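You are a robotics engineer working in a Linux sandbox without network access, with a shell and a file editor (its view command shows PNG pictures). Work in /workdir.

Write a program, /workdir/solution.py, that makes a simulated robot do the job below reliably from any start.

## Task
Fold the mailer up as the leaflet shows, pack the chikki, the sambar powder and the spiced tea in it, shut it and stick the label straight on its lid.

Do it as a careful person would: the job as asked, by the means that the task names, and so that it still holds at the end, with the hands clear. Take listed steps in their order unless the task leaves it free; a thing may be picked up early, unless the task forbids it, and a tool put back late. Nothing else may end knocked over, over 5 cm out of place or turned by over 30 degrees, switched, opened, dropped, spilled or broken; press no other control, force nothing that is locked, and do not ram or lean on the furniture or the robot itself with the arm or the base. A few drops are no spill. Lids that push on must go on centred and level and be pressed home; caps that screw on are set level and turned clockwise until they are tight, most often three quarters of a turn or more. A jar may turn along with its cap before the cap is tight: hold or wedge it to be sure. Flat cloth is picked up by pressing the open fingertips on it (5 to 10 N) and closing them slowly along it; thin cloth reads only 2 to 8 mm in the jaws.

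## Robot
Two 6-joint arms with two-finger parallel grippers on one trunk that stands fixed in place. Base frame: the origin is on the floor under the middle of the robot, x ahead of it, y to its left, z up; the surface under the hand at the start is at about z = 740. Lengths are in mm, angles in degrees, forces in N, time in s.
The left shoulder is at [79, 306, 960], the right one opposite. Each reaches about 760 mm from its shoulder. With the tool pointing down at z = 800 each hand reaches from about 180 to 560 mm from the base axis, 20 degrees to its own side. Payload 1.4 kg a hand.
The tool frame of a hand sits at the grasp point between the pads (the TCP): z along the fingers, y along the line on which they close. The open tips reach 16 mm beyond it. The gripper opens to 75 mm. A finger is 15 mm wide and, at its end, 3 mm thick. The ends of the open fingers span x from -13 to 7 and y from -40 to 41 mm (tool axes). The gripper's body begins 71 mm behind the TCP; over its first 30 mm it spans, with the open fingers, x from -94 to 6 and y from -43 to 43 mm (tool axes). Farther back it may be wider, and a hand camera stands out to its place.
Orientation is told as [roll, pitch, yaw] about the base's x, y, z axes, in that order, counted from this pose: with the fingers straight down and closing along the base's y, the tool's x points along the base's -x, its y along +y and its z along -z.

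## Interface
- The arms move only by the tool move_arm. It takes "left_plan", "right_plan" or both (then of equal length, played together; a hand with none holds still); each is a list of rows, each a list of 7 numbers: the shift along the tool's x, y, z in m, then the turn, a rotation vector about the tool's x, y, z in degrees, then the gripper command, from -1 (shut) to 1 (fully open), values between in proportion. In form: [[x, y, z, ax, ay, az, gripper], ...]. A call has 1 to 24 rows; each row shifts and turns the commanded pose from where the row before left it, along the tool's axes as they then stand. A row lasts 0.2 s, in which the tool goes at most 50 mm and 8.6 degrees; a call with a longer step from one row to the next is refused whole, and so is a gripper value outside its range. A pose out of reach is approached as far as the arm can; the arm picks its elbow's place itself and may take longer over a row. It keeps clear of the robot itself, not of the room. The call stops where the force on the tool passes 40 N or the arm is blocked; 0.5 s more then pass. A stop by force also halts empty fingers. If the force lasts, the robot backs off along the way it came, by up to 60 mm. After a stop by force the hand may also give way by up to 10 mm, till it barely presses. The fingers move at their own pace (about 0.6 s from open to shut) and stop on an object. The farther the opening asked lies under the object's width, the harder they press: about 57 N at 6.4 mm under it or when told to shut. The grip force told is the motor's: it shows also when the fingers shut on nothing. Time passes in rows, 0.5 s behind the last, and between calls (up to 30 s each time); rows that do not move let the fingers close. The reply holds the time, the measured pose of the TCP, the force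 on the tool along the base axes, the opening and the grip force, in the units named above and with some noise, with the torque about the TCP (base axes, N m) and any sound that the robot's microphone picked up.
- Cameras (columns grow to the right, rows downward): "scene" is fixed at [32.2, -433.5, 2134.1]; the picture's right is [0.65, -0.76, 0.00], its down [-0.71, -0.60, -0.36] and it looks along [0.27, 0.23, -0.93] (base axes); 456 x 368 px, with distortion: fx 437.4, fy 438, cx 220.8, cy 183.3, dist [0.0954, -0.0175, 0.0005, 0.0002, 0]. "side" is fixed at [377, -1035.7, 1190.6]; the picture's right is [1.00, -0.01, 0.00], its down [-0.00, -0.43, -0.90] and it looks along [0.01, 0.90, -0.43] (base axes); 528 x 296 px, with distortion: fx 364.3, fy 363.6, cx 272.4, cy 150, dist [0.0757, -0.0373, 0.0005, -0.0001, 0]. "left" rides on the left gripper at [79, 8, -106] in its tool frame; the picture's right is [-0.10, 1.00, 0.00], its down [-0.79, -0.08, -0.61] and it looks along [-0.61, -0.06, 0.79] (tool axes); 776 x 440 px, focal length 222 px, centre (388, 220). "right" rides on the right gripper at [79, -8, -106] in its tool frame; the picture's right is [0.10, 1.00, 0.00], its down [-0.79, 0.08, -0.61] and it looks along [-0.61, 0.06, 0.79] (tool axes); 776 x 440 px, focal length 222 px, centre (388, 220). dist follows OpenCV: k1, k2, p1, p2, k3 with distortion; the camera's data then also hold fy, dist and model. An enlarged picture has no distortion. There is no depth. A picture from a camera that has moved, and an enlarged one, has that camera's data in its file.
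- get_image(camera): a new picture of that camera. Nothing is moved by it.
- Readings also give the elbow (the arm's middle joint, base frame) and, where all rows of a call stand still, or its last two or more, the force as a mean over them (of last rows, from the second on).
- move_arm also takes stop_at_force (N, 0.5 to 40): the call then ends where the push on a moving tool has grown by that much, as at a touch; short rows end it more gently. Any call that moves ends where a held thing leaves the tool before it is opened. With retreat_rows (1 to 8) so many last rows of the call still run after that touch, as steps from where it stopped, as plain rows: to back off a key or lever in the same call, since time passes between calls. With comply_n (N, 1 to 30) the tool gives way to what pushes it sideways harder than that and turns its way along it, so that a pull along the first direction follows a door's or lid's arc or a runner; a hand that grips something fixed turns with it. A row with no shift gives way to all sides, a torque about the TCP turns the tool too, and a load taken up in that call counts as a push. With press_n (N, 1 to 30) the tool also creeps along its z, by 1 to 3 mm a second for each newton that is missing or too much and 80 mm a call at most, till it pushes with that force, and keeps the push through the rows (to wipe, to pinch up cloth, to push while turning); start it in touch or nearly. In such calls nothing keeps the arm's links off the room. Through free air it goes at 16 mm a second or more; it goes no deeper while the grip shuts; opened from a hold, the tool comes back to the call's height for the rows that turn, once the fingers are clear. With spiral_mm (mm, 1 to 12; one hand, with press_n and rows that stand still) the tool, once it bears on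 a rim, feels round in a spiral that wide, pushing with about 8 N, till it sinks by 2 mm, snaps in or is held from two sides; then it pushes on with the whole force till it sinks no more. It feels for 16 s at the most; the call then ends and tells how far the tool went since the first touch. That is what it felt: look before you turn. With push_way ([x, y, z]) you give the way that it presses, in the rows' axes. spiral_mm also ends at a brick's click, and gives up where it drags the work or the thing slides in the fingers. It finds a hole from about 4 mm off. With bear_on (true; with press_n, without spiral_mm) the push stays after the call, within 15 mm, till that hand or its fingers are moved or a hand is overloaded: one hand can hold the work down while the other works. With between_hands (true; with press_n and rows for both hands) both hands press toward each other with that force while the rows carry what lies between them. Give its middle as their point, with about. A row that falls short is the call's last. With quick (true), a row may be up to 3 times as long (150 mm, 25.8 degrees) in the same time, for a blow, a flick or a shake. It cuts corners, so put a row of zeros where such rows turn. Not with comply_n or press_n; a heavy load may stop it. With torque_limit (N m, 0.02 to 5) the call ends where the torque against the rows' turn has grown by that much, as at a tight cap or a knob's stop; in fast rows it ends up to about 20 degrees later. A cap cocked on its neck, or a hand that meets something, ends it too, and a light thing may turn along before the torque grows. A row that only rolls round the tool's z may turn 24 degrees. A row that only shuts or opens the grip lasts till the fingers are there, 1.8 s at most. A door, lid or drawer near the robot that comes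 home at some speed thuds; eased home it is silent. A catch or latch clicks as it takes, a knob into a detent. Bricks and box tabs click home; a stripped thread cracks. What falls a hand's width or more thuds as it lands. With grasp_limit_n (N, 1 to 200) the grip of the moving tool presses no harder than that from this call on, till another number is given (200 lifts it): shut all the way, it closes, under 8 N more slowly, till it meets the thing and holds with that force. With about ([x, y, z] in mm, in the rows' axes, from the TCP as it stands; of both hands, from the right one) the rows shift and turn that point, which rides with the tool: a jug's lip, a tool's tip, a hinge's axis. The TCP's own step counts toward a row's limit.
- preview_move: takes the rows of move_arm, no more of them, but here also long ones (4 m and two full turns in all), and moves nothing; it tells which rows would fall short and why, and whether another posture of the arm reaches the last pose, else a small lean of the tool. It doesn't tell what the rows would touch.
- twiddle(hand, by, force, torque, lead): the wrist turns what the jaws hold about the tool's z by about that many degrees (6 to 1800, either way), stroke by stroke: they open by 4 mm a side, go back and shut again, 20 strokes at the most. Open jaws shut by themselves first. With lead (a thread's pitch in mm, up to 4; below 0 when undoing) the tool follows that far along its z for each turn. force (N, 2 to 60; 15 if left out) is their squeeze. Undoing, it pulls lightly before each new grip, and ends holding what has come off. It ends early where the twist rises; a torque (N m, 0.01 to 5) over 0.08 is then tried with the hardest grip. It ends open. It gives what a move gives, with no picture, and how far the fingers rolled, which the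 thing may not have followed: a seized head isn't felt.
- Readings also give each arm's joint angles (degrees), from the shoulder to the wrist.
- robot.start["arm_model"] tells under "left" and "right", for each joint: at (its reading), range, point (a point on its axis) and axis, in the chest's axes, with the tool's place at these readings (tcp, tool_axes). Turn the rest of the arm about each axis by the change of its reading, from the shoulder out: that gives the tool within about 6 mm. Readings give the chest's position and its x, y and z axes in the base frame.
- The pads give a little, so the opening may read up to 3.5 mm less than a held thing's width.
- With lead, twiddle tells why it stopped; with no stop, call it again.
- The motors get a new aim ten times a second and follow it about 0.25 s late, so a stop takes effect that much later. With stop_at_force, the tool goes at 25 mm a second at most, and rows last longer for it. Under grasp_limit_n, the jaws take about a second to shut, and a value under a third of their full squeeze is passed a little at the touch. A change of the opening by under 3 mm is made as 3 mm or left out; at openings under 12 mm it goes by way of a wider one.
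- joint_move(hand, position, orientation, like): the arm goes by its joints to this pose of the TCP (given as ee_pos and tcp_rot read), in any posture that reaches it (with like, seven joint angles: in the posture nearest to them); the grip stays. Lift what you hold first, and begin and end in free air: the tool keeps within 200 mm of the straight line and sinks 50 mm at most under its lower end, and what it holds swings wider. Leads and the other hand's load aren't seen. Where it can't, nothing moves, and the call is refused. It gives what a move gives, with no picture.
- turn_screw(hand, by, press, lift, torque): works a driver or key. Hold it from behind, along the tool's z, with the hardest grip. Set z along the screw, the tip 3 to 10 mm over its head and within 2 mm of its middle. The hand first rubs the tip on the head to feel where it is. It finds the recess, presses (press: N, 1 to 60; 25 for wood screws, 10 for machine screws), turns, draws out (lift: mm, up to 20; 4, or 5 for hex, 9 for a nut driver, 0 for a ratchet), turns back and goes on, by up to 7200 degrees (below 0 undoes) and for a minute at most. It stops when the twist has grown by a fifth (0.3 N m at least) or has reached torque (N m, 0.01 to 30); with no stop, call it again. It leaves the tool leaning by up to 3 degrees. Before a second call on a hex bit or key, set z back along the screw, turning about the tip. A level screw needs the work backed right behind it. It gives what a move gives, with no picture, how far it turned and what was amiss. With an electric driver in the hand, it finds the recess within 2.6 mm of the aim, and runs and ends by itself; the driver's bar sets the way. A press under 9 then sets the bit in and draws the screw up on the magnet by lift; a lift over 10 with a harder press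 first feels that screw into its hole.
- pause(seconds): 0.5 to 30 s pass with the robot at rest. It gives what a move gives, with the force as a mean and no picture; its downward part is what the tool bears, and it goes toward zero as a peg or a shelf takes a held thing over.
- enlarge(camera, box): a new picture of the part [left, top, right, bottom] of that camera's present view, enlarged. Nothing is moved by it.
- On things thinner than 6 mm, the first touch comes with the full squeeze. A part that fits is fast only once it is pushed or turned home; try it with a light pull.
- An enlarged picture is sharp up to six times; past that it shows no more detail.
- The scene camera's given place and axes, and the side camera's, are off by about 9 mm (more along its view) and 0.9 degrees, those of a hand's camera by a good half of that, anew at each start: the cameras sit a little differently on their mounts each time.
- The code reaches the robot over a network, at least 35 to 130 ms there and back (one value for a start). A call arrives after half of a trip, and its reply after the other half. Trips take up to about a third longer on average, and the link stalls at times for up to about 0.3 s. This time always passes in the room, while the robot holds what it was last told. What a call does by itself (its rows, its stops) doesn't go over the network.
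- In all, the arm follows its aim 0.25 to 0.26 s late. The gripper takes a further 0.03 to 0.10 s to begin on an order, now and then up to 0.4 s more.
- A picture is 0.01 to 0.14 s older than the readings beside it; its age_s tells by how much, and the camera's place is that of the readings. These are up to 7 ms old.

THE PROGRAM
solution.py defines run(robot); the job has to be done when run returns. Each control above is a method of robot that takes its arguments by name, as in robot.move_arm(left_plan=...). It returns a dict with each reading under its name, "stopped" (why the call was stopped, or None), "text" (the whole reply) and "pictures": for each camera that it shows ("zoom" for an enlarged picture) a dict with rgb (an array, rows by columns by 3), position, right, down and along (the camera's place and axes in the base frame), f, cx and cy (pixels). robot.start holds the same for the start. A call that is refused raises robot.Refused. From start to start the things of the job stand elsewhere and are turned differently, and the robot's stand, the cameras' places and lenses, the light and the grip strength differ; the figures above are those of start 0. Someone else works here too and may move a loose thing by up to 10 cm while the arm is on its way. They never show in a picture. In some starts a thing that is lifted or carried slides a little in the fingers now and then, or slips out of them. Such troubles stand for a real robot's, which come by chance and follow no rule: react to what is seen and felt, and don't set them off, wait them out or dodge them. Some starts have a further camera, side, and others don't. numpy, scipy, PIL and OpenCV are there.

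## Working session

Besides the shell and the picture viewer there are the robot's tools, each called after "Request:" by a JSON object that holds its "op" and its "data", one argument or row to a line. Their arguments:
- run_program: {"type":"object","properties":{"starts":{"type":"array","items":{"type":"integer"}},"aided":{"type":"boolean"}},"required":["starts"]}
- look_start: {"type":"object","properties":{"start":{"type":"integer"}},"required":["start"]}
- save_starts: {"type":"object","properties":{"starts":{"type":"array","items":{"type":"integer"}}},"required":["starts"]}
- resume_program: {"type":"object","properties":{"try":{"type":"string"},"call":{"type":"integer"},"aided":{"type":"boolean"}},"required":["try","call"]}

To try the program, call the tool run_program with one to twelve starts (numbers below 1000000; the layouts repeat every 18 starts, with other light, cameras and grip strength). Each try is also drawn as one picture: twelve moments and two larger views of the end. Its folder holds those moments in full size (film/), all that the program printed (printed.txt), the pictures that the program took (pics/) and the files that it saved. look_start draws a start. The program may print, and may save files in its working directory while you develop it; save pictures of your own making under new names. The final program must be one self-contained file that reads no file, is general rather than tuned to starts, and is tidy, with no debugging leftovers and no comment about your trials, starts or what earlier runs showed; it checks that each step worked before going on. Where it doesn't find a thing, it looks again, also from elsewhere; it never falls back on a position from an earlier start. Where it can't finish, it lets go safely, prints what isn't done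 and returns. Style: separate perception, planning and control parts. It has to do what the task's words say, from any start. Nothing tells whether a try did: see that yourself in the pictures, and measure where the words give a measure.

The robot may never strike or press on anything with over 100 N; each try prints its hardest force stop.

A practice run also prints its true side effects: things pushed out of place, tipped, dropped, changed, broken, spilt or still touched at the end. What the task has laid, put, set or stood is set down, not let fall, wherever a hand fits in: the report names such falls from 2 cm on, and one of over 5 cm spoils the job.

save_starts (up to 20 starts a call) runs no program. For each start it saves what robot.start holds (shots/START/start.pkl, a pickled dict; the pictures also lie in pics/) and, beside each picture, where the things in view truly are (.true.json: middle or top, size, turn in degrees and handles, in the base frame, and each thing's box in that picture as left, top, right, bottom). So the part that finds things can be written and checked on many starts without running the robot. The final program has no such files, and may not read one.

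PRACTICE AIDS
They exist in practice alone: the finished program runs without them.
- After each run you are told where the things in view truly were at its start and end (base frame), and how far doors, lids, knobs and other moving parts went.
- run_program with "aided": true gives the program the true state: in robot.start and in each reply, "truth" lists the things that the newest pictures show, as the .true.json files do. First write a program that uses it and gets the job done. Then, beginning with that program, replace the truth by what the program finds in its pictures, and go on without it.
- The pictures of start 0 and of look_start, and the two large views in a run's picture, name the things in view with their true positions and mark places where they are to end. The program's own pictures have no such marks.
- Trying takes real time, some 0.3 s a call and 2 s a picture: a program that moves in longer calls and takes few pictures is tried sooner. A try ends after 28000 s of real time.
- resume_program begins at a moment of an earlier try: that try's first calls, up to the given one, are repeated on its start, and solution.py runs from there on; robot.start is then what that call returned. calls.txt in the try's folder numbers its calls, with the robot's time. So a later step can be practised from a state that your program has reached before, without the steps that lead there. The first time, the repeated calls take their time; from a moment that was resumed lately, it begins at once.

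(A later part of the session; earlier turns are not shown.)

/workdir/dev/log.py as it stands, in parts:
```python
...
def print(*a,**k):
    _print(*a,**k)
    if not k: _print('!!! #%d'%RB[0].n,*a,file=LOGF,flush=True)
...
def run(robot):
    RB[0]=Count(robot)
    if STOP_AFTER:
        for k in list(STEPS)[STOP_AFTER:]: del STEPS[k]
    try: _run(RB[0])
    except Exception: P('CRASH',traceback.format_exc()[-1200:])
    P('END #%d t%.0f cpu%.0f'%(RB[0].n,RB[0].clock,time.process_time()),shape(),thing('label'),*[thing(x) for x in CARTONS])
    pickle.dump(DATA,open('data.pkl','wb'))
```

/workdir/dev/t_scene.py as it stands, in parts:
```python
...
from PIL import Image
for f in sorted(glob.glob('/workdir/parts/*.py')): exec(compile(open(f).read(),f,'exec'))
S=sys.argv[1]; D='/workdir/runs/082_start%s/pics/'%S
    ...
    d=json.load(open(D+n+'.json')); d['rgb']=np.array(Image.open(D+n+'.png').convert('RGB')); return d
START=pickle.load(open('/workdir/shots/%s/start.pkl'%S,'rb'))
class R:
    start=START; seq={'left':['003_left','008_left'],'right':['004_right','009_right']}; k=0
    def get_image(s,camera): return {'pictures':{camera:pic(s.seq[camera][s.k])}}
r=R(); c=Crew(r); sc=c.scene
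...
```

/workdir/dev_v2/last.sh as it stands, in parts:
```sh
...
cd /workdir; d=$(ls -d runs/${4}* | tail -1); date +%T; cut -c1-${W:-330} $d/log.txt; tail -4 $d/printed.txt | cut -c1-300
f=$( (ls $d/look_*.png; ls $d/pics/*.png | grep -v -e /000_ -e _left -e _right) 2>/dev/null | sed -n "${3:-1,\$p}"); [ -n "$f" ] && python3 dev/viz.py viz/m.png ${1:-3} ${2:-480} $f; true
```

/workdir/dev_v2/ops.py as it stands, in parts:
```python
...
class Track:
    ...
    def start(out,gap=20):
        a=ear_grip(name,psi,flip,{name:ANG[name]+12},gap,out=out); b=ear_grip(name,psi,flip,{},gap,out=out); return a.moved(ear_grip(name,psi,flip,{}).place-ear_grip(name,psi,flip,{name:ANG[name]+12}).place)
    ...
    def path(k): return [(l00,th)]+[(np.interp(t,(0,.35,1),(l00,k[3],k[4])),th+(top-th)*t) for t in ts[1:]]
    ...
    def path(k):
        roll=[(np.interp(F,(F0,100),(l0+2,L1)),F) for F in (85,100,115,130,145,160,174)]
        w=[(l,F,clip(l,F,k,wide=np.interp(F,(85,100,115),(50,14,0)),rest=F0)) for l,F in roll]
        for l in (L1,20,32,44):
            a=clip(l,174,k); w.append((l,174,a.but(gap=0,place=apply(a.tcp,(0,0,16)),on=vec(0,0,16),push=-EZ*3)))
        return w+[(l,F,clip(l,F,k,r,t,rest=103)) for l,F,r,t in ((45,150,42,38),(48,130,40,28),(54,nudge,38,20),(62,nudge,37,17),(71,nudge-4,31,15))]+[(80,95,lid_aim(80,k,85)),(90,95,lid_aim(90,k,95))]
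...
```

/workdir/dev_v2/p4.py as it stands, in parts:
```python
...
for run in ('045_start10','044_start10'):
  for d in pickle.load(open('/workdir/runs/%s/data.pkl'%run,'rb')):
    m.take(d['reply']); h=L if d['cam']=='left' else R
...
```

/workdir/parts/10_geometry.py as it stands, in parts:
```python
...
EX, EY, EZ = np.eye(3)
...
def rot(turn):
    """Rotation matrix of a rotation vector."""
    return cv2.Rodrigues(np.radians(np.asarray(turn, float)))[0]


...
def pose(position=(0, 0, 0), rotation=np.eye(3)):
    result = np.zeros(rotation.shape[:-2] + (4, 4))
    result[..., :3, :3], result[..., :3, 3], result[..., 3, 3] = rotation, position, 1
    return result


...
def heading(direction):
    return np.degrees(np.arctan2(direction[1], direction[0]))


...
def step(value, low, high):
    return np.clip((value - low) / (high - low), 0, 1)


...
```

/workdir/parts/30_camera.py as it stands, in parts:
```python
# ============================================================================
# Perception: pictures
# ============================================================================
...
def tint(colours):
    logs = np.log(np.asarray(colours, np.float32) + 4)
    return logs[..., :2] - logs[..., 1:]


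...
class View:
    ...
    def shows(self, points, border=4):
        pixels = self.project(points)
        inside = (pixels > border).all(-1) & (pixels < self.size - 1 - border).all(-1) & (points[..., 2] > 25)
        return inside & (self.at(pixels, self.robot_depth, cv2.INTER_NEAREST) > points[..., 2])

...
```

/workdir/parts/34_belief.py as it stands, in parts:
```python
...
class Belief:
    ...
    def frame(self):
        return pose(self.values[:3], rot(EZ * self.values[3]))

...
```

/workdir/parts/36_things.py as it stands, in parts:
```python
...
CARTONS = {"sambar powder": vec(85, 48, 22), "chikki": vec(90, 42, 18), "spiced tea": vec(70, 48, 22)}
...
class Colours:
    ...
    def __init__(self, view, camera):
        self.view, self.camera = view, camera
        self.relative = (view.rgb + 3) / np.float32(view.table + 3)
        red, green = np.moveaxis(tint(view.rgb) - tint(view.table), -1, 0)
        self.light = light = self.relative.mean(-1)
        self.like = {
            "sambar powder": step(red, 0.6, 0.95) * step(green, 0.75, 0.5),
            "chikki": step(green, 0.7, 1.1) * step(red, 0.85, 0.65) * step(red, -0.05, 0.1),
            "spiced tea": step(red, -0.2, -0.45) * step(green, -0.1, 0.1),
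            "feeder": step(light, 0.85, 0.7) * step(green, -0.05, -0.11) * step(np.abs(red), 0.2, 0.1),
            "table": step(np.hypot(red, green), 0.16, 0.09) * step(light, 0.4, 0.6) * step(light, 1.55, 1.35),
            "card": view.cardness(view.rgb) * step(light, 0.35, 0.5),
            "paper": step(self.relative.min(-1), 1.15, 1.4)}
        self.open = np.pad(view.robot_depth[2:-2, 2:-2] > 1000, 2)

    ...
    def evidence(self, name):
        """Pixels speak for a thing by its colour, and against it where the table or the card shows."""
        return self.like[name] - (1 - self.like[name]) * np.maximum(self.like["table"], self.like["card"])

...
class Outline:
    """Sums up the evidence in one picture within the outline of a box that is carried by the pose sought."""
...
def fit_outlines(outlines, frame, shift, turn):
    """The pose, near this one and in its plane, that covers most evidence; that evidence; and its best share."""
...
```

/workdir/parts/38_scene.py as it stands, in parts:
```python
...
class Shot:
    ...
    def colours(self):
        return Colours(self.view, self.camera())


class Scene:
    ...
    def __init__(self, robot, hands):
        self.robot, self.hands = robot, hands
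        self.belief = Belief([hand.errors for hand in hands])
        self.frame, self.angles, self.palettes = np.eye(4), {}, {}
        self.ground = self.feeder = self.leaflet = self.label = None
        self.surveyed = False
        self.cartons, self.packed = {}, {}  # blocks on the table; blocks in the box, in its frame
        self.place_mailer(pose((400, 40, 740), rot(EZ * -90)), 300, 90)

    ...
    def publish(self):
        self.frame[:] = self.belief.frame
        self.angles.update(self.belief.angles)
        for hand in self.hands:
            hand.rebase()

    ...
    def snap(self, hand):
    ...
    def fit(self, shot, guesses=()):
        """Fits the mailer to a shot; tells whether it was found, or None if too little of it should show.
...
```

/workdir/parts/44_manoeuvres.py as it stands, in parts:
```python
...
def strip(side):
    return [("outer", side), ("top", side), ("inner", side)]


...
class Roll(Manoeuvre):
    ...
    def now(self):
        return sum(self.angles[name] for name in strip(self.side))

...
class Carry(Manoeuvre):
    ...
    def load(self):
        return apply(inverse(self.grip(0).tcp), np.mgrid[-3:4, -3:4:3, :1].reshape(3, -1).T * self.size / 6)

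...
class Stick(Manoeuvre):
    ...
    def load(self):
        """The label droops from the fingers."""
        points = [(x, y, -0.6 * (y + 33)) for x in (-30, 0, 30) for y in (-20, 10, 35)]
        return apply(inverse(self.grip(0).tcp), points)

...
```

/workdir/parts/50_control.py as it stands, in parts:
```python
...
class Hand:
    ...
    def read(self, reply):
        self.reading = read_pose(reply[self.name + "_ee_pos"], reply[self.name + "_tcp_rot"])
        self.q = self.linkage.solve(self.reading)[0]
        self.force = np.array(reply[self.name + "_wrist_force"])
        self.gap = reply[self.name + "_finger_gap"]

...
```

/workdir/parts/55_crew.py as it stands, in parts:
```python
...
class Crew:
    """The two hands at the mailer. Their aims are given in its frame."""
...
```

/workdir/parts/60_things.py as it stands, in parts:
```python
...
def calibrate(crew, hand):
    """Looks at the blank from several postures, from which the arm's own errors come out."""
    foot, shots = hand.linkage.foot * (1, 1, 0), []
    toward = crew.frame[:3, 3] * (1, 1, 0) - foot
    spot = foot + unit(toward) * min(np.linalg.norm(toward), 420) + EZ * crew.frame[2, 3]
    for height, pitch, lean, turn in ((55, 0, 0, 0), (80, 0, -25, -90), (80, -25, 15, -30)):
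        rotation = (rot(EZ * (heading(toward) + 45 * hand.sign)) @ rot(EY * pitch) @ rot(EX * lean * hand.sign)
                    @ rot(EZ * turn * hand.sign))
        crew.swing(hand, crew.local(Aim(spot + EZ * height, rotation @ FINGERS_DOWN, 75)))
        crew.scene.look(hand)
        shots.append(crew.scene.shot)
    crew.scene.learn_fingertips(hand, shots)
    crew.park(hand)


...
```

View /workdir/viz/m.png

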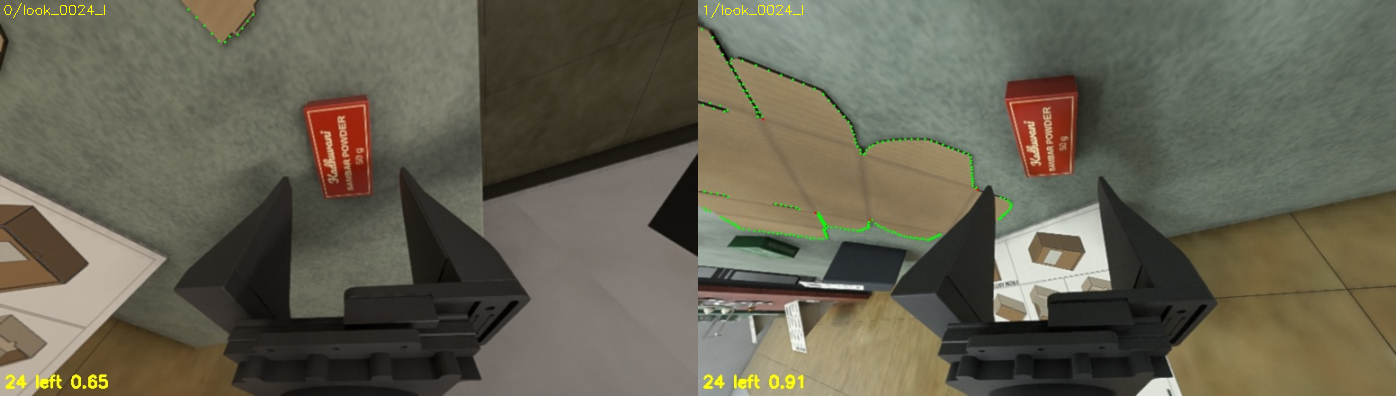

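```bash
cd /workdir; cat parts/30_camera.py; cat > dev/rep.py <<'E'
import sys,glob,json,pickle,os
from PIL import Image
for f in sorted(glob.glob('/workdir/parts/*.py')): exec(compile(open(f).read(),f,'exec'))
np.set_printoptions(precision=2,suppress=True,linewidth=200)
def pic(f):
    d=json.load(open(f.replace('.png','.json'))); d['rgb']=np.array(Image.open(f).convert('RGB')); return d
class Rep:
    """restores the scene before a logged fit"""
    def __init__(s,run):
        s.D='/workdir/runs/%s/'%run; S=int(run.split('start')[1]); s.data=pickle.load(open(s.D+'data.pkl','rb'))
        s.start=dict(pickle.load(open('/workdir/shots/%d/start.pkl'%(S%18),'rb')))
        if os.path.exists(s.D+'start.pkl'): s.start=pickle.load(open(s.D+'start.pkl','rb'))
        calls=[l for l in open(s.D+'calls.txt') if l[:1].isdigit() or l.strip()[:1].isdigit()]
        s.imgs=[int(l.split()[0].strip('.:')) for l in calls if 'get_image' in l]
        s.files=[f for f in sorted(glob.glob(s.D+'pics/*.png'),key=lambda f:int(os.path.basename(f).split('_')[0])) if '/000_' not in f]
        s.crew=Crew(s)
    def get_image(s,camera): return {'pictures':{camera:pic(s.cur)}}
    def at(s,n,cam=None):
        d=[d for d in s.data if d['n']==n and cam in (None,d['cam'])][0]; c=s.crew; sc=c.scene; h=c.left if d['cam']=='left' else c.right
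        k=max(i for i,m in enumerate(s.imgs) if m<=n and d['cam'] in s.files[i]); s.cur=s.files[k]
        for x,p,q,g in zip(c.hands,d['postures'],d['q'],d['gaps']): x.errors.posture,x.q,x.gap=p,q,g
        sc.palettes={x:d['palettes'][x.name] for x in c.hands if x.name in d['palettes']}
        sc.belief.values[:]=d['values']; sh=sc.snap(h); sc.belief.values[:]=d['values']; sc.belief.covariance=np.float64(d['cov']); sc.publish(); sc.shot=sh; s.d=d
        return sh
E
head -5 runs/083_start0/calls.txt | cut -c1-150; cat > /tmp/a.py <<'E'
exec(open('/workdir/dev/rep.py').read())
r=Rep('083_start0'); sh=r.at(24); print(r.cur, sh.view.table, sh.view.card); c=sh.colours()
t=tint(sh.view.rgb)-tint(sh.view.table)
for x,y in ((400,130),(395,200),(365,115),(375,160),(360,165)): print(sh.view.rgb[y,x],t[y,x],{k:round(float(v[y,x]),1) for k,v in c.like.items()})
E
python /tmp/a.py
```

```text
# ============================================================================
# Perception: pictures
# ============================================================================

CARD_OVER_TABLE = np.exp(vec(0.3, 0.08, -0.11))


def camera_pose(picture):
    axes = np.stack([picture["right"], picture["down"], picture["along"]], 1)
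    u, _, vt = np.linalg.svd(axes)
    return pose(picture["position"], u @ vt)


def tint(colours):
    logs = np.log(np.asarray(colours, np.float32) + 4)
    return logs[..., :2] - logs[..., 1:]


CARDWARD = unit(-np.diff(np.log(CARD_OVER_TABLE)))


class View:
    """One picture; points are given in its camera's frame."""

    def __init__(self, picture):
        self.rgb = cv2.GaussianBlur(picture["rgb"].astype(np.float32), (0, 0), 0.6)
        self.f, self.centre = picture["f"], vec(picture["cx"], picture["cy"]) - 0.5
        self.size = vec(*self.rgb.shape[1::-1])
        self.robot_depth = np.full(self.rgb.shape[:2], 1e4, np.float32)
        self.table = self.card = None

    def project(self, points):
        return points[..., :2] / np.maximum(points[..., 2:], 1) * self.f + self.centre

    def rays(self, pixels):
        return np.concatenate([(pixels - self.centre) / self.f, np.ones_like(pixels[..., :1])], -1)

    def at(self, pixels, image=None, how=cv2.INTER_LINEAR):
        image = self.rgb if image is None else image
        grid = pixels.reshape(max(len(pixels), 1), -1, 2).astype(np.float32)
        found = cv2.remap(image, grid, None, how, borderMode=cv2.BORDER_REPLICATE) if pixels.size else np.zeros(0)
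        return found.reshape(pixels.shape[:-1] + image.shape[2:])

    def hide(self, centres, radii):
        """Marks what these balls of the robot cover."""
        for index in np.argsort(-centres[:, 2]):
            centre, radius = centres[index], radii[index] + 2
            if centre[2] > radius + 15:
                pixel = self.project(centre)
                width = radius * self.f / centre[2]
                axes = int(width * np.linalg.norm(centre) / centre[2] + 2), int(width + 2)
                if np.abs(pixel).max() < 5000:
                    cv2.ellipse(self.robot_depth, (int(pixel[0]), int(pixel[1])), axes, heading(centre), 0, 360,
                                float(centre[2] - radius), -1)

    def shows(self, points, border=4):
        pixels = self.project(points)
        inside = (pixels > border).all(-1) & (pixels < self.size - 1 - border).all(-1) & (points[..., 2] > 25)
        return inside & (self.at(pixels, self.robot_depth, cv2.INTER_NEAREST) > points[..., 2])

    def cardness(self, colours):
        """From 0 to 1: how much colours look like the card, lit or shaded."""
        off, way = tint(colours) - tint(self.card), CARDWARD
        along, across = off @ way, off @ vec(-way[1], way[0])
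        return (step(along, -0.2, -0.09) * step(along, 0.6, 0.4) * step(np.abs(across), 0.26, 0.13)
                * step(colours.sum(-1) / self.card.sum(), 0.1, 0.25))

    def learn_table(self, colours):
        """Takes the table's colour from samples of which a good part show it, and guesses the card's from that."""
        brown = tint(colours) @ CARDWARD
        low, high = np.percentile(brown, (10, 45))
        self.table = np.median(colours[(brown >= low) & (brown <= high)], 0).astype(float)
        self.card = self.table * CARD_OVER_TABLE

    def learn_card(self, colours):
        """Takes the card's colour from samples that are mostly of card."""
        for _ in range(2):
            chosen = colours[self.cardness(colours) > 0.3]
            if len(chosen) > 20:
                bright = chosen.sum(1) >= np.percentile(chosen.sum(1), 40)
                self.card = np.median(chosen[bright], 0).astype(float)

    def edges(self, pixels, normals, reach, bare, count=4):
        """Offsets and strengths of the places along each normal where card ends; bare: no card lies beyond."""
        offsets = np.arange(-2 * int(reach) - 6, 2 * int(reach) + 7) / 2
        line = pixels[:, None] + normals[:, None] * offsets[:, None]
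        beside = (normals[:, ::-1] * (1.4, -1.4))[:, None]
        colours = (self.at(line - beside) + self.at(line) + self.at(line + beside)) / 3
        relative = colours / self.card
        shade, hue = relative.mean(-1), 1.5 * (relative[..., 0] - relative[..., 2])
        fall, change = shade[:, 3:-7] - shade[:, 7:-3], hue[:, 3:-7] - hue[:, 7:-3]
        size = np.hypot(fall, np.maximum(change, 0))
        before, middle, after = size[:, :-2], size[:, 1:-1], size[:, 2:]
        within, beyond = colours[:, 1:-11], colours[:, 11:-1]
        strength = ((middle > before) & (middle >= after)) * self.cardness(within)
        strength *= step(middle / (shade[:, 1:-11] + 0.3), 0.06, 0.22)
        unchanged = self.cardness(beyond) * step(fall[:, 1:-1] / (shade[:, 1:-11] + 0.3), 0.25, 0.05)
        strength *= 1 - unchanged * np.where(bare, 0.85, 0.3)[:, None]
        place = offsets[6:-6] + 0.25 * (after - before) / np.maximum(2 * middle - before - after, 1e-6).clip(
            np.abs(after - before))
        best = np.argsort(-strength * (1 - 0.5 * np.abs(offsets[6:-6]) / reach), 1)[:, :count]
        return np.take_along_axis(place, best, 1), np.take_along_axis(strength, best, 1)

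1 2.3 s move_arm
2 4.2 s move_arm
3 4.3 s get_image
4 4.4 s get_image
5 7.0 s move_arm
/workdir/runs/083_start0/pics/030_left.png [105.21 106.26  91.55] [138.69 110.74  78.61]
[158.77  37.55  17.66] [1.37 0.51] {'sambar powder': 1.0, 'chikki': 0.0, 'spiced tea': 0.0, 'feeder': 0.0, 'table': 0.0, 'card': 0.0, 'paper': 0.0}
[104.3   30.36  20.91] [1.16 0.18] {'sambar powder': 1.0, 'chikki': 0.0, 'spiced tea': 0.0, 'feeder': 0.0, 'table': 0.0, 'card': 0.0, 'paper': 0.0}
[112.19  48.04  37.15] [0.81 0.09] {'sambar powder': 0.6, 'chikki': 0.0, 'spiced tea': 0.0, 'feeder': 0.0, 'table': 0.0, 'card': 0.0, 'paper': 0.0}
[155.96  34.86  12.69] [1.42 0.7 ] {'sambar powder': 0.2, 'chikki': 0.0, 'spiced tea': 0.0, 'feeder': 0.0, 'table': 0.0, 'card': 0.0, 'paper': 0.0}
[151.91  33.51  10.14] [1.43 0.83] {'sambar powder': 0.0, 'chikki': 0.0, 'spiced tea': 0.0, 'feeder': 0.0, 'table': 0.0, 'card': 0.0, 'paper': 0.0}
```

```bash
cd /workdir; python - <<'E'
import re
p='parts/36_things.py'; s=open(p).read()
s=s.replace('step(red, 0.6, 0.95) * step(green, 0.75, 0.5)','step(red, 0.6, 0.95) * step(green - 0.7 * red, 0.25, 0)')
s=s.replace('''        """Pixels speak for a thing by its colour, and against it where the table or the card shows."""
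        return self.like[name] - (1 - self.like[name]) * np.maximum(self.like["table"], self.like["card"])''','''        """Pixels speak for a thing by its colour, print filled in, and against it where the table or the card shows."""
        like = cv2.morphologyEx(np.float32(self.like[name]), cv2.MORPH_CLOSE, np.ones((7, 7)))
        return like - (1 - like) * np.maximum(self.like["table"], self.like["card"])''')
open(p,'w').write(s)
E
cat > /tmp/a.py <<'E'
exec(open('/workdir/dev/rep.py').read())
import re
for S in (0,1,2,3,4,6,9,12,13,14,15,16):
    r=Rep('083_start%d'%S); L=open(r.D+'log.txt').read().split('\n'); seen=set()
    for i,l in enumerate(L):
        m=re.match(r'    sharpen (\w+) \((\S+) (\S+) (\S+)\) (\w+)',l)
        if m and m[5] not in seen:
            seen.add(m[5]); n=int(re.search(r'#(\d+)',L[i-1])[1]); sh=r.at(n); sc=r.crew.scene; sc.fit(sh); name=[k for k in CARTONS if k.startswith(m[5])][0]
            sight=sh.colours(); F=pose((float(m[2]),float(m[3]),sc.frame[2,3]),rot(EZ*float(m[4])))
            f,_,share=fit_outlines([Outline(sight,sight.evidence(name),CARTONS[name])],F,8,12); print(S,n,l.strip()[:40],'%.2f'%share,f[:2,3],round(heading(f[:,0])))
E
python /tmp/a.py; grep -A12 "start_panel L i-" runs/083_start2/log.txt | head -40 | cut -c1-180
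```

```text
0 24 sharpen False (374 278 73) sambar T(387  0.71 [374.16 279.5 ] 74
0 135 sharpen True (388 -352 50) spiced T(400  0.80 [ 388.1  -352.07] 50
1 24 sharpen True (583 225 -31) sambar T(593  0.74 [582.75 224.92] -30
2 25 sharpen True (419 -284 -39) chikki T(422 0.90 [ 419.36 -283.8 ] -39
2 37 sharpen True (245 -189 -26) spiced T(253 0.51 [ 244.77 -189.36] -26
3 25 sharpen False (344 325 -104) sambar T(32 0.40 [343.47 326.03] -102
3 139 sharpen True (372 -278 -102) spiced T(37 0.71 [ 371.15 -279.33] -102
4 24 sharpen True (396 -359 47) chikki T(410  0.88 [ 395.4 -360. ] 47
4 36 sharpen True (338 -231 43) spiced T(351  0.86 [ 338.58 -231.05] 43
6 24 sharpen True (277 374 -90) sambar T(282  0.61 [276.8  371.69] -91
6 40 sharpen True (268 -291 -86) chikki T(264 0.92 [ 268.45 -290.7 ] -86
9 24 sharpen True (400 -240 7) spiced T(407 - 0.82 [ 400.06 -240.15] 7
12 26 sharpen False (457 -234 75) chikki T(450 0.39 [ 460.42 -239.27] 74
12 44 sharpen True (373 -133 0) spiced T(365 - 0.67 [ 372.98 -133.14] 0
13 24 sharpen True (549 372 -10) sambar T(532  0.72 [549.22 371.96] -11
13 36 sharpen True (414 -188 22) spiced T(414  0.65 [ 414.42 -187.92] 22
14 24 sharpen False (354 336 65) sambar T(368  0.58 [354.83 335.16] 66
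15 24 sharpen True (395 -307 -13) chikki T(377 0.89 [ 395.41 -307.09] -13
15 36 sharpen True (466 -212 -100) spiced T(44 0.58 [ 465.75 -211.55] -100
16 24 sharpen False (315 406 62) sambar T(335  0.55 [311.71 403.96] 62
16 134 sharpen True (343 -307 36) spiced T(352  0.68 [ 343.79 -306.67] 36
== #67 t140 cpu33 start_panel L i-
   choose Lever L 1.30 -1 
    #69 look L True q0.93/236 d [1.4 2.8 0.1] E(313 24 -90) T(324 16 -92 t0) 
     #70 go L [-171.1    0.    13. ] e [ 1.1 -3.2 -1.7] trim [-0.7  2.3  0. ] F [0.4 0.2 2.5] g65.3 
     #71 go L [-185.8    0.     2.2] e [-2.  -2.3 -3.2] trim [-0.7  2.3  0. ] F [ 3.3 -1.8 18.1] g64.9 
     #72 go L [-182.8    0.     2.4] e [-3.3 -2.7 -2.9] trim [-0.7  2.3  0. ] F [-1.1 -0.9 14.6] g56.5 
   #72 grip 56.5
     #73 go L [-171.1    0.     3. ] e [ 1.9 -1.4 -0.9] trim [0. 0. 0.] F [-7.9 -0.  17.1] g56.3 i-=38
#75 STOP move_arm ['left_plan'] stopped in row 4 (left hand): the force on the tool passed its limit at 40 N (the readings are from after the stop); the commanded pose is now the m
#75 TEXT stopped in row 4 (left hand): the force on the tool passed its limit at 40 N (the readings are from after the stop); the commanded pose is now the mea
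!!! #75 starting a side wall: stopped in row 4 (left hand): the force on the tool passed its limit at 40 N (the readings are from after the stop); the commanded pose is now the mea
     #76 go L [-160.3   -2.8  100.1] e [ 6.1  3.4 -5.8] trim [0. 0. 0.] F [-2.5 -1.3 -0.1] g66.4 i-=13
   park L
--
== #81 t169 cpu37 start_panel L i-
   choose Lever L 1.30 -1 
    #83 look L True q0.92/228 d [-1.   1.3  0.5] E(316 13 -89) T(327 5 -90 t0) t-=7/-1 i-=6/13
     #84 go L [-171.1    0.    13. ] e [-1.7 -1.2 -1.2] trim [1.2 0.8 0. ] F [0.1 0.3 0.7] g66.4 
     #85 go L [-185.8    0.     2.2] e [-1.9 -0.2 -2.6] trim [1.2 0.8 0. ] F [ 0.2 -1.1 19.2] g66.2 t-=-2
     #86 go L [-182.8    0.     2.4] e [-1.8 -0.6 -2.6] trim [1.2 0.8 0. ] F [-0.6  1.5 15.9] g57.4 t-=-4 i-=10
   #86 grip 57.4
     #87 go L [-171.1    0.     3. ] e [ 3.1  0.7 -1.5] trim [0. 0. 0.] F [-7.5 -0.8 16.9] g57.2 t-=1 i-=43
     #89 go L [-171.1    0.    63. ] e [ 0.5 -0.1 -0.4] trim [0. 0. 0.] F [ 1.4  2.9 -0.6] g66.9 t-=-1 i-=16
    #90 look L True q0.88/294 d [-4.  -0.5 -0.3] E(318 9 -88) T(328 0 -90 t0) t-=6/-1 i-=10/16
   park L
    #92 look L True q0.81/397 d [ 0.4 -0.4 -0.2] E(318 9 -88) T(328 0 -90 t0) t-=6/-1 i-=9/16
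   -> E(318 9 -88) T(328 0 -90 t0) i+=11/14 t-=6/-1 i-=9/16
```

```bash
cd /workdir; cat > dev/sh.sh <<'E'
#!/bin/bash
# sh.sh run start from to : log lines between call numbers
awk -v a=$3 -v b=$4 '{ if (match($0,/#[0-9]+/)) n=substr($0,RSTART+1,RLENGTH-1)+0; if (n>=a && n<=b) print }' runs/$1_start$2/log.txt | grep -v "TEXT stopped" | sed 's/the commanded pose is now.*//; s/(the readings are.*//; s/  */ /g; s/\[ /[/g; s/ \]/]/g' | cut -c1-${W:-190}
E
chmod +x dev/sh.sh; grep -n "def lever" -A32 dev/ops.py | cut -c1-220; for S in 1 4 9 15 16; do echo "--- $S"; grep -E "^!!!" runs/083_start$S/log.txt | grep -v "keeps moving" | cut -c1-90; done
```

```text
--- 1
!!! #100 starting the back wall: the fingers shut on nothing
!!! #111 starting the back wall: stopped in row 19 (left hand): the arm was blocked; the c
!!! #122 starting the back wall: stopped in row 19 (left hand): the arm was blocked; the c
!!! #159 folding the back wall: stopped in row 4 (left hand): the arm was blocked; the com
!!! #261 folding an ear: stopped in row 2 (left hand): the force on the tool passed its li
!!! #335 rolling a side wall: stopped in row 2 (right hand): the held thing left the tool;
!!! #350 rolling a side wall: the fingers shut on nothing
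!!! #364 rolling a side wall: the fingers shut on nothing
!!! #373 Failed: rolling a side wall. Not done: fold the side walls; pack the cartons; shu
--- 4
!!! #83 starting the front wall: stopped in row 2 (right hand): the held thing left the to
!!! #118 starting the back wall: stopped in row 19 (left hand): the arm was blocked; the c
!!! #159 folding the back wall: stopped in row 4 (left hand): the arm was blocked; the com
!!! #228 folding an ear: the fingers shut on nothing
!!! #245 folding an ear: stopped in row 3 (left hand): the force on the tool passed its li
!!! #330 rolling a side wall: stopped in row 2 (right hand): the force on the tool passed 
!!! #352 rolling a side wall: stopped in row 2 (right hand): the force on the tool passed 
!!! #359 Failed: rolling a side wall. Not done: fold the side walls; pack the cartons; shu
--- 9
!!! #127 starting the front wall: the fingers shut on nothing
!!! #138 starting the front wall: the fingers shut on nothing
!!! #144 starting the front wall: stopped in row 7 (right hand): the arm was blocked (arm 
!!! #148 Failed: starting the front wall. Not done: fold the front and back walls; fold th
--- 15
!!! #80 starting the front wall: stopped in row 3 (right hand): the force on the tool pass
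!!! #196 folding an ear: the fingers shut on nothing
!!! #202 folding an ear: there is no room for the hand
!!! #206 folding an ear: there is no room for the hand
!!! #210 folding an ear: there is no room for the hand
!!! #214 Failed: folding an ear. Not done: fold the ears; fold the side walls; pack the ca
--- 16
!!! #389 starting a side wall: the fingers shut on nothing
!!! #513 starting a side wall: the fingers shut on nothing
!!! #634 starting a side wall: the fingers shut on nothing
!!! #639 Failed: starting a side wall. Not done: fold the front and back walls; fold the e
```

```bash
cd /workdir; grep -n "^def " dev/ops.py | tr '\n' ' ' | cut -c1-900; dev/sh.sh 083 1 46 165
```

```text
1:def moved(shift=6,turn=1.5,**k): B.loosen(shift,turn) 2:def expect(d): 12:def shove(goal,N=3): 28:def clamp(h,name,along,width,inset,flip,press=19,top=40,lim=14,hold=2,lat=6): 46:def hold(h,x,y,N=17,lean=40,gap=75): 49:def unhold(h,up=40): 51:def crease_len(name): return {'front':190,'back':190,'lid':174,'flap':165}.get(name) or {'front ear':58,'back ear':58,'wing':106,'outer':120,'top':113,'inner':112}[name[0]] 52:def moment(th,L): return np.sign(th)*2.2*L*np.radians(min(abs(th),0.343*abs(th)+7)) 53:def pad_aim(name,along,width,Rt,flip,gaps,ang=None): 65:def face(name,spot,way,flip,gap,ang,off=0): 69:def wing_aim(s,spot): 77:def deep_hold(h,x,N=16,lean=22): 82:def deep_off(h): 84:def push_front(top=146): 98:def raise_back(h,top=148): 125:def touching(a,n): 129:def poke(name,spot,ang,force=0,off=0,side=1): 133:def plan_pokes(h,pokes,tag='',rots=STANCES): 138:def ear_grip(name,psi,flip,
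 #47 look R True q0.77/243 d [-1.3 -0.1 -0.2] E(390 -8 -86) T(399 -13 -87 t0) 
 #48 go R [171.1 0. 13.] e [-0.2 -4. -1.9] trim [0.1 2.8 0.] F [1. -5.7 2.] g65.2 
 #49 go R [185.8 0. 2.2] e [1.2 3.7 -1.4] trim [0.1 2.8 0.] F [-3. -0.6 18.5] g64.8 
 #50 go R [182.8 0. 2.4] e [3. 3.5 -1.5] trim [0.1 2.8 0.] F [-0.5 0.6 18.9] g57.6 
 #50 grip 57.6
 #51 go R [171.1 0. 3.] e [-3.7 3.4 -0.1] trim [0. 0. 0.] F [7.2 -2.2 19.3] g57.4 i+=38
 #53 go R [171.1 0. 63.] e [0.1 -0.6 -1.2] trim [0. 0. 0.] F [-1.3 -1.3 0.3] g67.2 i+=13
 #54 look R True q0.76/277 d [7.6 -0.5 -0.5] E(389 -1 -86) T(398 -6 -87 t0) i+=12/13
 -> E(389 -1 -86) T(398 -6 -87 t0) i+=12/13
== #54 t119 cpu33 start_panel L i-
 choose Lever L 1.30 -1 
 #56 look L True q0.92/236 d [0.8 -0. 0.2] E(389 -1 -86) T(398 -6 -87 t0) 
 #57 go L [-171.1 0. 13.] e [0.5 -2.3 -0.5] trim [-0.3 1.6 0.] F [-0.5 -4. 1.8] g66.0 
 #58 go L [-185.8 0. 2.2] e [-2.5 -2.5 -3.] trim [-0.3 1.6 0.] F [1.2 -1.4 19.5] g66.0 
 #59 go L [-182.8 0. 2.4] e [-3.3 -3. -2.6] trim [-0.3 1.6 0.] F [-0.4 0.2 16.8] g56.2 
 #59 grip 56.2
 #60 go L [-171.1 0. 3.] e [2.3 -2.9 -0.7] trim [0. 0. 0.] F [-7.8 -2.3 18.7] g56.2 i-=38
 #62 go L [-171.1 0. 63.] e [1.3 -2.3 -1.] trim [0. 0. 0.] F [0.7 -3.3 0.] g66.0 i-=13
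 #63 look L True q0.87/291 d [-2.4 0.4 -0.1] E(388 -3 -86) T(399 -8 -87 t0) i-=12/13
 -> E(388 -3 -86) T(399 -8 -87 t0) i+=12/13 i-=12/13
== #63 t140 cpu35 start_panel R front
 choose Lever R 0.30 -1 2.0front 0.3J4
 #65 look R True q0.69/224 d [0.2 -0.7 -0.4] E(388 -3 -86) T(399 -8 -87 t0) 
 #66 go R [50. -62. 13.] e [1.9 -2.6 -3.4] trim [-1.3 1.8 0.] F [-0.9 0.7 1.6] g67.2 
 #67 go R [50. -76.9 2.2] e [-2.4 -2.2 -1.3] trim [-1.3 1.8 0.] F [-0.4 3.1 18.9] g66.8 
 #68 go R [50. -73.8 2.4] e [-0.5 -3.8 -1.7] trim [-1.3 1.8 0.] F [-0.9 -1.2 17.8] g57.4 
 #68 grip 57.4
 #69 go R [50. -62. 3.] e [0.1 1.6 1.1] trim [0. 0. 0.] F [2.3 -10.8 18.4] g56.4 front=36
 #71 go R [50. -62. 63.] e [0.7 0.3 -0.9] trim [0. 0. 0.] F [-3.2 2.4 -0.8] g66.0 front=12
 #72 look R True q0.73/247 d [-0.4 -4.5 -0.1] E(392 -3 -86) T(403 -8 -87 t0) front=10/12
 -> E(392 -3 -86) T(403 -8 -87 t0) front=10/12 i+=12/14 i-=12/13
== #72 t160 cpu36 fold_front
 choose PushOver R 1.30 (30,10) 
 choose Press L 1.21 ([-50. 85. 3.],t40>-180,c180) 
 #74 go L [-50. 85. 11.] e [0. -1.5 -1.7] trim [-0. 1.2 1.4] F [-0.1 -1.9 1.9] g75.0 
 #75 go L [-50. 85. 3.] e [-3.7 0.4 -4.5] trim [-0. 1.2 1.4] F [1.4 1.7 16.] g74.8 
 #77 look R True q0.70/169 d [0.1 -0.3 0.2] E(393 -2 -86) T(403 -8 -87 t0) 
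 #78 go R [8.2 -130.4 11.7] e [1.2 -1.8 -2.4] trim [-0.9 1.4 1.9] F [-1.6 2.3 0.] g75.0 
 #79 go R [8.2 -130.4 1.7] e [2. -2.5 0.4] trim [-0.9 1.4 1.9] F [2.2 -1.1 5.3] g75.0 
 #80 go R [8.2 -118.4 1.6] e [2.2 4.4 1.] trim [-0.9 1.4 1.9] F [1.4 -8.1 3.9] g75.0 
 #81 go R [8.2 -111.5 21.1] e [1.9 3. -1.2] trim [-2.1 -0.4 2.6] F [-0.5 -3.5 -1.2] g75.0 front=28
 #82 go R [8.2 -97.9 37.9] e [1.9 -4.8 -1.3] trim [-3.2 2.5 3.4] F [0.3 -2.9 -2.2] g70.4 front=34 back=4
 #83 go R [6.4 -78.8 46.] e [6.5 -15.2 -4.5] trim [-7.1 11.6 6.1] F [3.7 -9.2 0.5] g53.0 front=43
 #84 go R [15. -60.2 46.7] e [-3.9 21.7 6.8] trim [-4.8 -1.4 2.] F [-1. -0.4 0.] g34.8 front=105 back=1
 #85 go R [15. -46.4 44.9] e [-3.6 15.6 3.7] trim [-2.6 -10.8 -0.3] F [0.7 -6.2 0.4] g26.4 front=115
 #86 go R [15. -35.2 39.8] e [-3.5 11.4 3.9] trim [-0.5 -17.6 -2.6] F [0.8 -3. 2.7] g26.4 front=126
 #87 go R [15. -27.9 34.] e [-3.4 9.6 4.1] trim [1.5 -23.4 -5.1] F [0.6 -3.9 4.7] g26.4 front=135
 #88 go R [15. -22.9 28.2] e [-3.8 6.3 6.9] trim [3.8 -27.2 -9.2] F [2.4 -3.5 9.3] g26.2 fe+=-6 fe-=-6 front=138
 #89 go R [15. -22.9 28.2] e [-4. 6.7 5.2] trim [6.2 -30. -12.3] F [1.2 -1.3 9.4] g26.0 fe+=-13 fe-=-13 front=141
 #91 go R [15. -60.2 46.7] e [-0.6 0.4 1.2] trim [0. 0. 0.] F [0.4 0.5 -1.2] g34.2 fe+=-1 fe-=-1 front=86
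 #92 go R [4.6 -67.4 95.8] e [-0.3 1.8 2.6] trim [0. 0. 0.] F [-0.5 0.8 -1.1] g43.2 front=83
 #93 look R True q0.70/148 d [-1.3 -1.6 0.1] E(394 -3 -85) T(406 -8 -86 t0) front=82/83 fe+=-12/-1 fe-=-12/-1
 -> E(394 -3 -85) T(406 -8 -86 t0) front=82/83 fe+=-12/-1 i+=12/14 fe-=-12/-1 i-=11/13
== #93 t195 cpu38 start_panel L back
 choose Lever L 1.30 -1 
 #94 go L [-74.3 85. 38.6] e [-1.6 0.7 2.3] trim [-0. 1.2 1.4] F [3.1 5.5 -2.2] g75.0 
 park R
 #97 look L True q0.78/254 d [-0.9 -2.1 -0.4] E(395 -3 -85) T(406 -8 -86 t0) fe+=-12/-1
 #98 go L [-112. 61. 13.] e [-1.8 -2.8 -2.] trim [1.2 1.9 0.] F [-4.5 -6.3 1.1] g65.0 
 #99 go L [-112. 75.6 2.2] e [2.5 2.8 -2.7] trim [1.2 1.9 0.] F [-1.3 -2.9 17.6] g64.6 
 #100 go L [-112. 72.6 2.4] e [3.8 5.3 -3.6] trim [1.2 1.9 0.] F [0.8 1.9 16.9] g46.6 
!!! #100 starting the back wall: the fingers shut on nothing
 #101 go L [-112. 76.2 77.3] e [0.4 0.9 -0.5] trim [1.2 1.9 0.] F [0.5 -0.2 -1.2] g68.8 
 park L
 park R
 #104 look L True q0.84/365 d [1. -0.1 0.2] E(396 -2 -85) T(406 -8 -86 t0) back=-1/0 fe+=-12/-1
 #105 look R True q0.67/310 d [-3.3 0.3 0.5] E(396 -4 -85) T(406 -8 -86 t0) back=-2/0
 recovered E(396 -4 -85) T(406 -8 -86 t0) front=81/83 i+=11/14 i-=11/14
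== #105 t217 cpu42 start_panel L back
 choose Lever L 1.30 -1 
 #107 look L True q0.78/258 d [-0.7 0.6 0.2] E(396 -4 -85) T(406 -8 -86 t0) 
 #108 go L [-112. 61. 13.] e [-1. -4.1 -0.4] trim [0.7 2.9 0.] F [0.3 0.9 1.1] g65.6 
 #109 go L [-112. 75.6 2.2] e [2.2 2. -3.9] trim [0.7 2.9 0.] F [1.3 0.8 18.1] g65.4 
 #110 go L [-112. 72.6 2.4] e [2.7 1.9 -3.9] trim [0.7 2.9 0.] F [-0.3 -0.1 17.4] g57.6 
 #110 grip 57.6
#111 STOP move_arm ['left_plan'] stopped in row 19 (left hand): the arm was blocked; 
!!! #111 starting the back wall: stopped in row 19 (left hand): the arm was blocked; 
#112 STOP move_arm ['left_plan'] stopped in row 1 (left hand): the held thing left the tool; 
 #112 go L [-111. 27.5 94.5] e [1.7 42.7 -61.5] trim [0. 0. 0.] F [1.9 0.9 -1.7] g45.4 back=14
 park L
 park R
 #115 look L True q0.79/385 d [1.3 -7.5 -0.8] E(403 -1 -85) T(413 -8 -86 t14) back=9/14
 #116 look R True q0.74/345 d [-1.6 1.7 -0.1] E(402 -2 -85) T(413 -8 -86 t14) back=8/14
 recovered E(402 -2 -85) T(413 -8 -86 t14) base=11/0 front=82/83 back=8/14 lid=3/0 i+=13/14 i-=12/14
== #116 t237 cpu45 start_panel L back
 choose Lever L 0.95 -1 
 #118 look L True q0.75/243 d [-1. -0.5 -1.9] E(403 -4 -85) T(413 -8 -86 t14) 
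 #119 go L [-112. 61. 13.] e [-0.1 -1.8 -1.6] trim [0.1 1.2 0.] F [0.7 0.5 1.1] g66.0 
 #120 go L [-112. 75.6 2.2] e [0.4 0.2 -5.8] trim [0.1 1.2 0.] F [0.2 -2.2 17.2] g65.8 
 #121 go L [-112. 72.6 2.4] e [1.3 0.4 -6.] trim [0.1 1.2 0.] F [-0.9 -2.2 16.5] g55.8 
 #121 grip 55.8
#122 STOP move_arm ['left_plan'] stopped in row 19 (left hand): the arm was blocked; 
!!! #122 starting the back wall: stopped in row 19 (left hand): the arm was blocked; 
 #123 go L [-110.9 26.4 94.5] e [-1.1 -10.1 -11.1] trim [0. 0. 0.] F [1.6 2.4 -0.3] g74.8 front=77
 park L
 park R
 #127 look L True q0.81/382 d [0.6 25.7 0.3] E(390 -5 -83) T(397 -11 -83 t14) back=12/14
 #128 look R True q0.65/288 d [-1.2 3.4 -0.5] E(387 -7 -83) T(397 -11 -83 t14) back=11/14
 recovered E(387 -7 -83) T(397 -11 -83 t14) base=14/0 front=76/77 back=11/14 i+=11/14 t-=3/0 i-=11/14
== #128 t260 cpu49 fold_back
 choose LiftBack L 1.25 (10,20,32) 
 choose Straddle R -0.05 15 0.9other arm -0.0front
 #130 look R True q0.77/175 d [1.1 1. -0.4] E(387 -7 -83) T(397 -11 -83 t14) 
 #131 go R [-4.3 -45. 43.] e [3.7 -1.7 -2.1] trim [0. 0. 0.] F [1.3 -2. 1.7] g74.8 
 #132 go R [-15. -52. 3.] e [4. -3.7 -0.2] trim [0. 0. 0.] F [1.6 -2. 4.8] g74.6 
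 #133 go R [-15. -59. 3.] e [1.7 3.5 -0.9] trim [0. 0. 0.] F [-0.9 0.7 14.2] g2.0 front=88
 #135 look L True q0.85/168 d [-0.5 -8.7 -1.5] E(392 -5 -84) T(400 -10 -84 t0) front=75/88
 #136 go L [-145.1 173.6 32.5] e [-1.5 0.3 -1.4] trim [1.2 -0.3 1.2] F [-0.8 -2.3 2.] g31.6 
 #137 go L [-101.7 166.1 30.8] e [-3.4 -2.1 -4.] trim [3.9 1.4 4.4] F [-1.2 -4.8 -0.3] g31.6 w-=2
 #138 go L [-101.7 164.7 36.9] e [1.1 -1.5 3.1] trim [3.9 1.4 4.4] F [-0.5 -2.6 -0.8] g2.0 w-=35 lid=-2
 #138 grip 2.0
 #139 go L [-101.7 137. 82.] e [1.9 1.2 6.1] trim [3.9 1.4 4.4] F [-1.8 9.1 -1.] g2.0 front=95 back=29
 #140 look R True q0.45/90 d [3.6 -4. -2.1] E(394 -3 -83) T(399 -11 -85 t7) front=77/95 back=44/29 lid=-10/-2
 #141 go L [-101.7 92.6 108.2] e [2.9 6.6 8.8] trim [3.9 1.1 4.7] F [1.5 9.1 1.4] g2.0 front=97 back=50
 #142 look R False q0.32/82 d [0. 0. 0.] E(394 -3 -83) T(399 -10 -85 t8) front=77/96 back=66/50 lid=-9/-1
 #144 go L [-101.7 139. 80.] e [1.3 0.3 3.2] trim [1.2 -1.8 1.9] F [-0.2 -2.5 0.2] g2.0 front=94 back=29 lid=-1
 #145 look R True q0.55/95 d [-1.2 0.7 0.3] E(394 -3 -83) T(399 -10 -84 t5) front=79/94 back=37/29
 #146 go L [-101.7 146. 71.6] e [-2. -0.4 -3.] trim [0. 0. 0.] F [-0.3 -2. -0.6] g14.0 front=90 w-=23
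 #147 go L [-101.7 146. 71.6] e [-0.2 -1.6 -1.8] trim [0. 0. 0.] F [0.4 -1.5 0.5] g2.0 back=26 w-=36 lid=3
 #147 grip 2.0
 #148 go L [-101.7 82.1 110.8] e [-0.4 3.7 0.9] trim [0. 0. 0.] F [-0.7 6.9 0.8] g2.0 front=92 back=62 lid=-3
 #149 look R True q0.50/90 d [-2.6 0.2 -0.] E(394 -5 -82) T(399 -10 -84 t4) front=81/92
 #150 go L [-101.7 39.6 110.5] e [-3.9 -6.7 -1.5] trim [0. -11.2 1.6] F [1.1 8.9 -0.8] g2.0 front=90 back=97 w-=37 lid=-16
 #151 look R True q0.52/63 d [-4.1 8.5 0.5] E(391 -6 -82) T(397 -9 -83 t1) 
 #153 go L [-101.7 110.6 100.9] e [-5.2 -4.8 -3.1] trim [0. -5.5 -0.2] F [-2.3 -2.6 -0.4] g2.0 back=58 lid=-6
 #154 look R True q0.61/94 d [2.6 -0.4 1.8] E(391 -3 -82) T(397 -9 -83 t0) 
 #155 go L [-101.7 120.2 95.1] e [-1.3 -0.5 -2.2] trim [0. 0. 0.] F [-0.8 -1.5 0.2] g14.0 back=54 w-=22
 #156 go L [-101.7 120.2 95.1] e [0.6 -1.4 -0.9] trim [0. 0. 0.] F [-1.3 -1.9 -0.7] g2.0 back=52 w-=35 lid=-3
 #156 grip 2.0
 #157 go L [-102.6 57.9 111.4] e [0.8 2.6 -0.6] trim [0. 0. 0.] F [1.2 8.8 3.7] g2.0 back=88 w-=30 lid=-17
 #158 look R True q0.63/78 d [-0.7 0.2 0.2] E(391 -4 -82) T(397 -8 -83 t0) 
#159 STOP move_arm ['left_plan'] stopped in row 4 (left hand): the arm was blocked; 
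!!! #159 folding the back wall: stopped in row 4 (left hand): the arm was blocked; 
 #160 go L [-165.1 21.1 170.9] e [2.9 -23.3 -9.6] trim [0. -9.1 -1.6] F [1. 2.4 -0.4] g24.0 back=46 w-=19 lid=-2
 #161 go R [2.7 -60. 94.5] e [0.1 -0.8 -2.] trim [0. 0. 0.] F [-1.2 1.2 -0.7] g24.0 front=83
 park L
 park R
 #165 look L True q0.80/300 d [-0.2 3.9 0.1] E(388 -5 -82) T(397 -8 -82 t0) back=45/46 lid=-5/-2 w-=18/19
```

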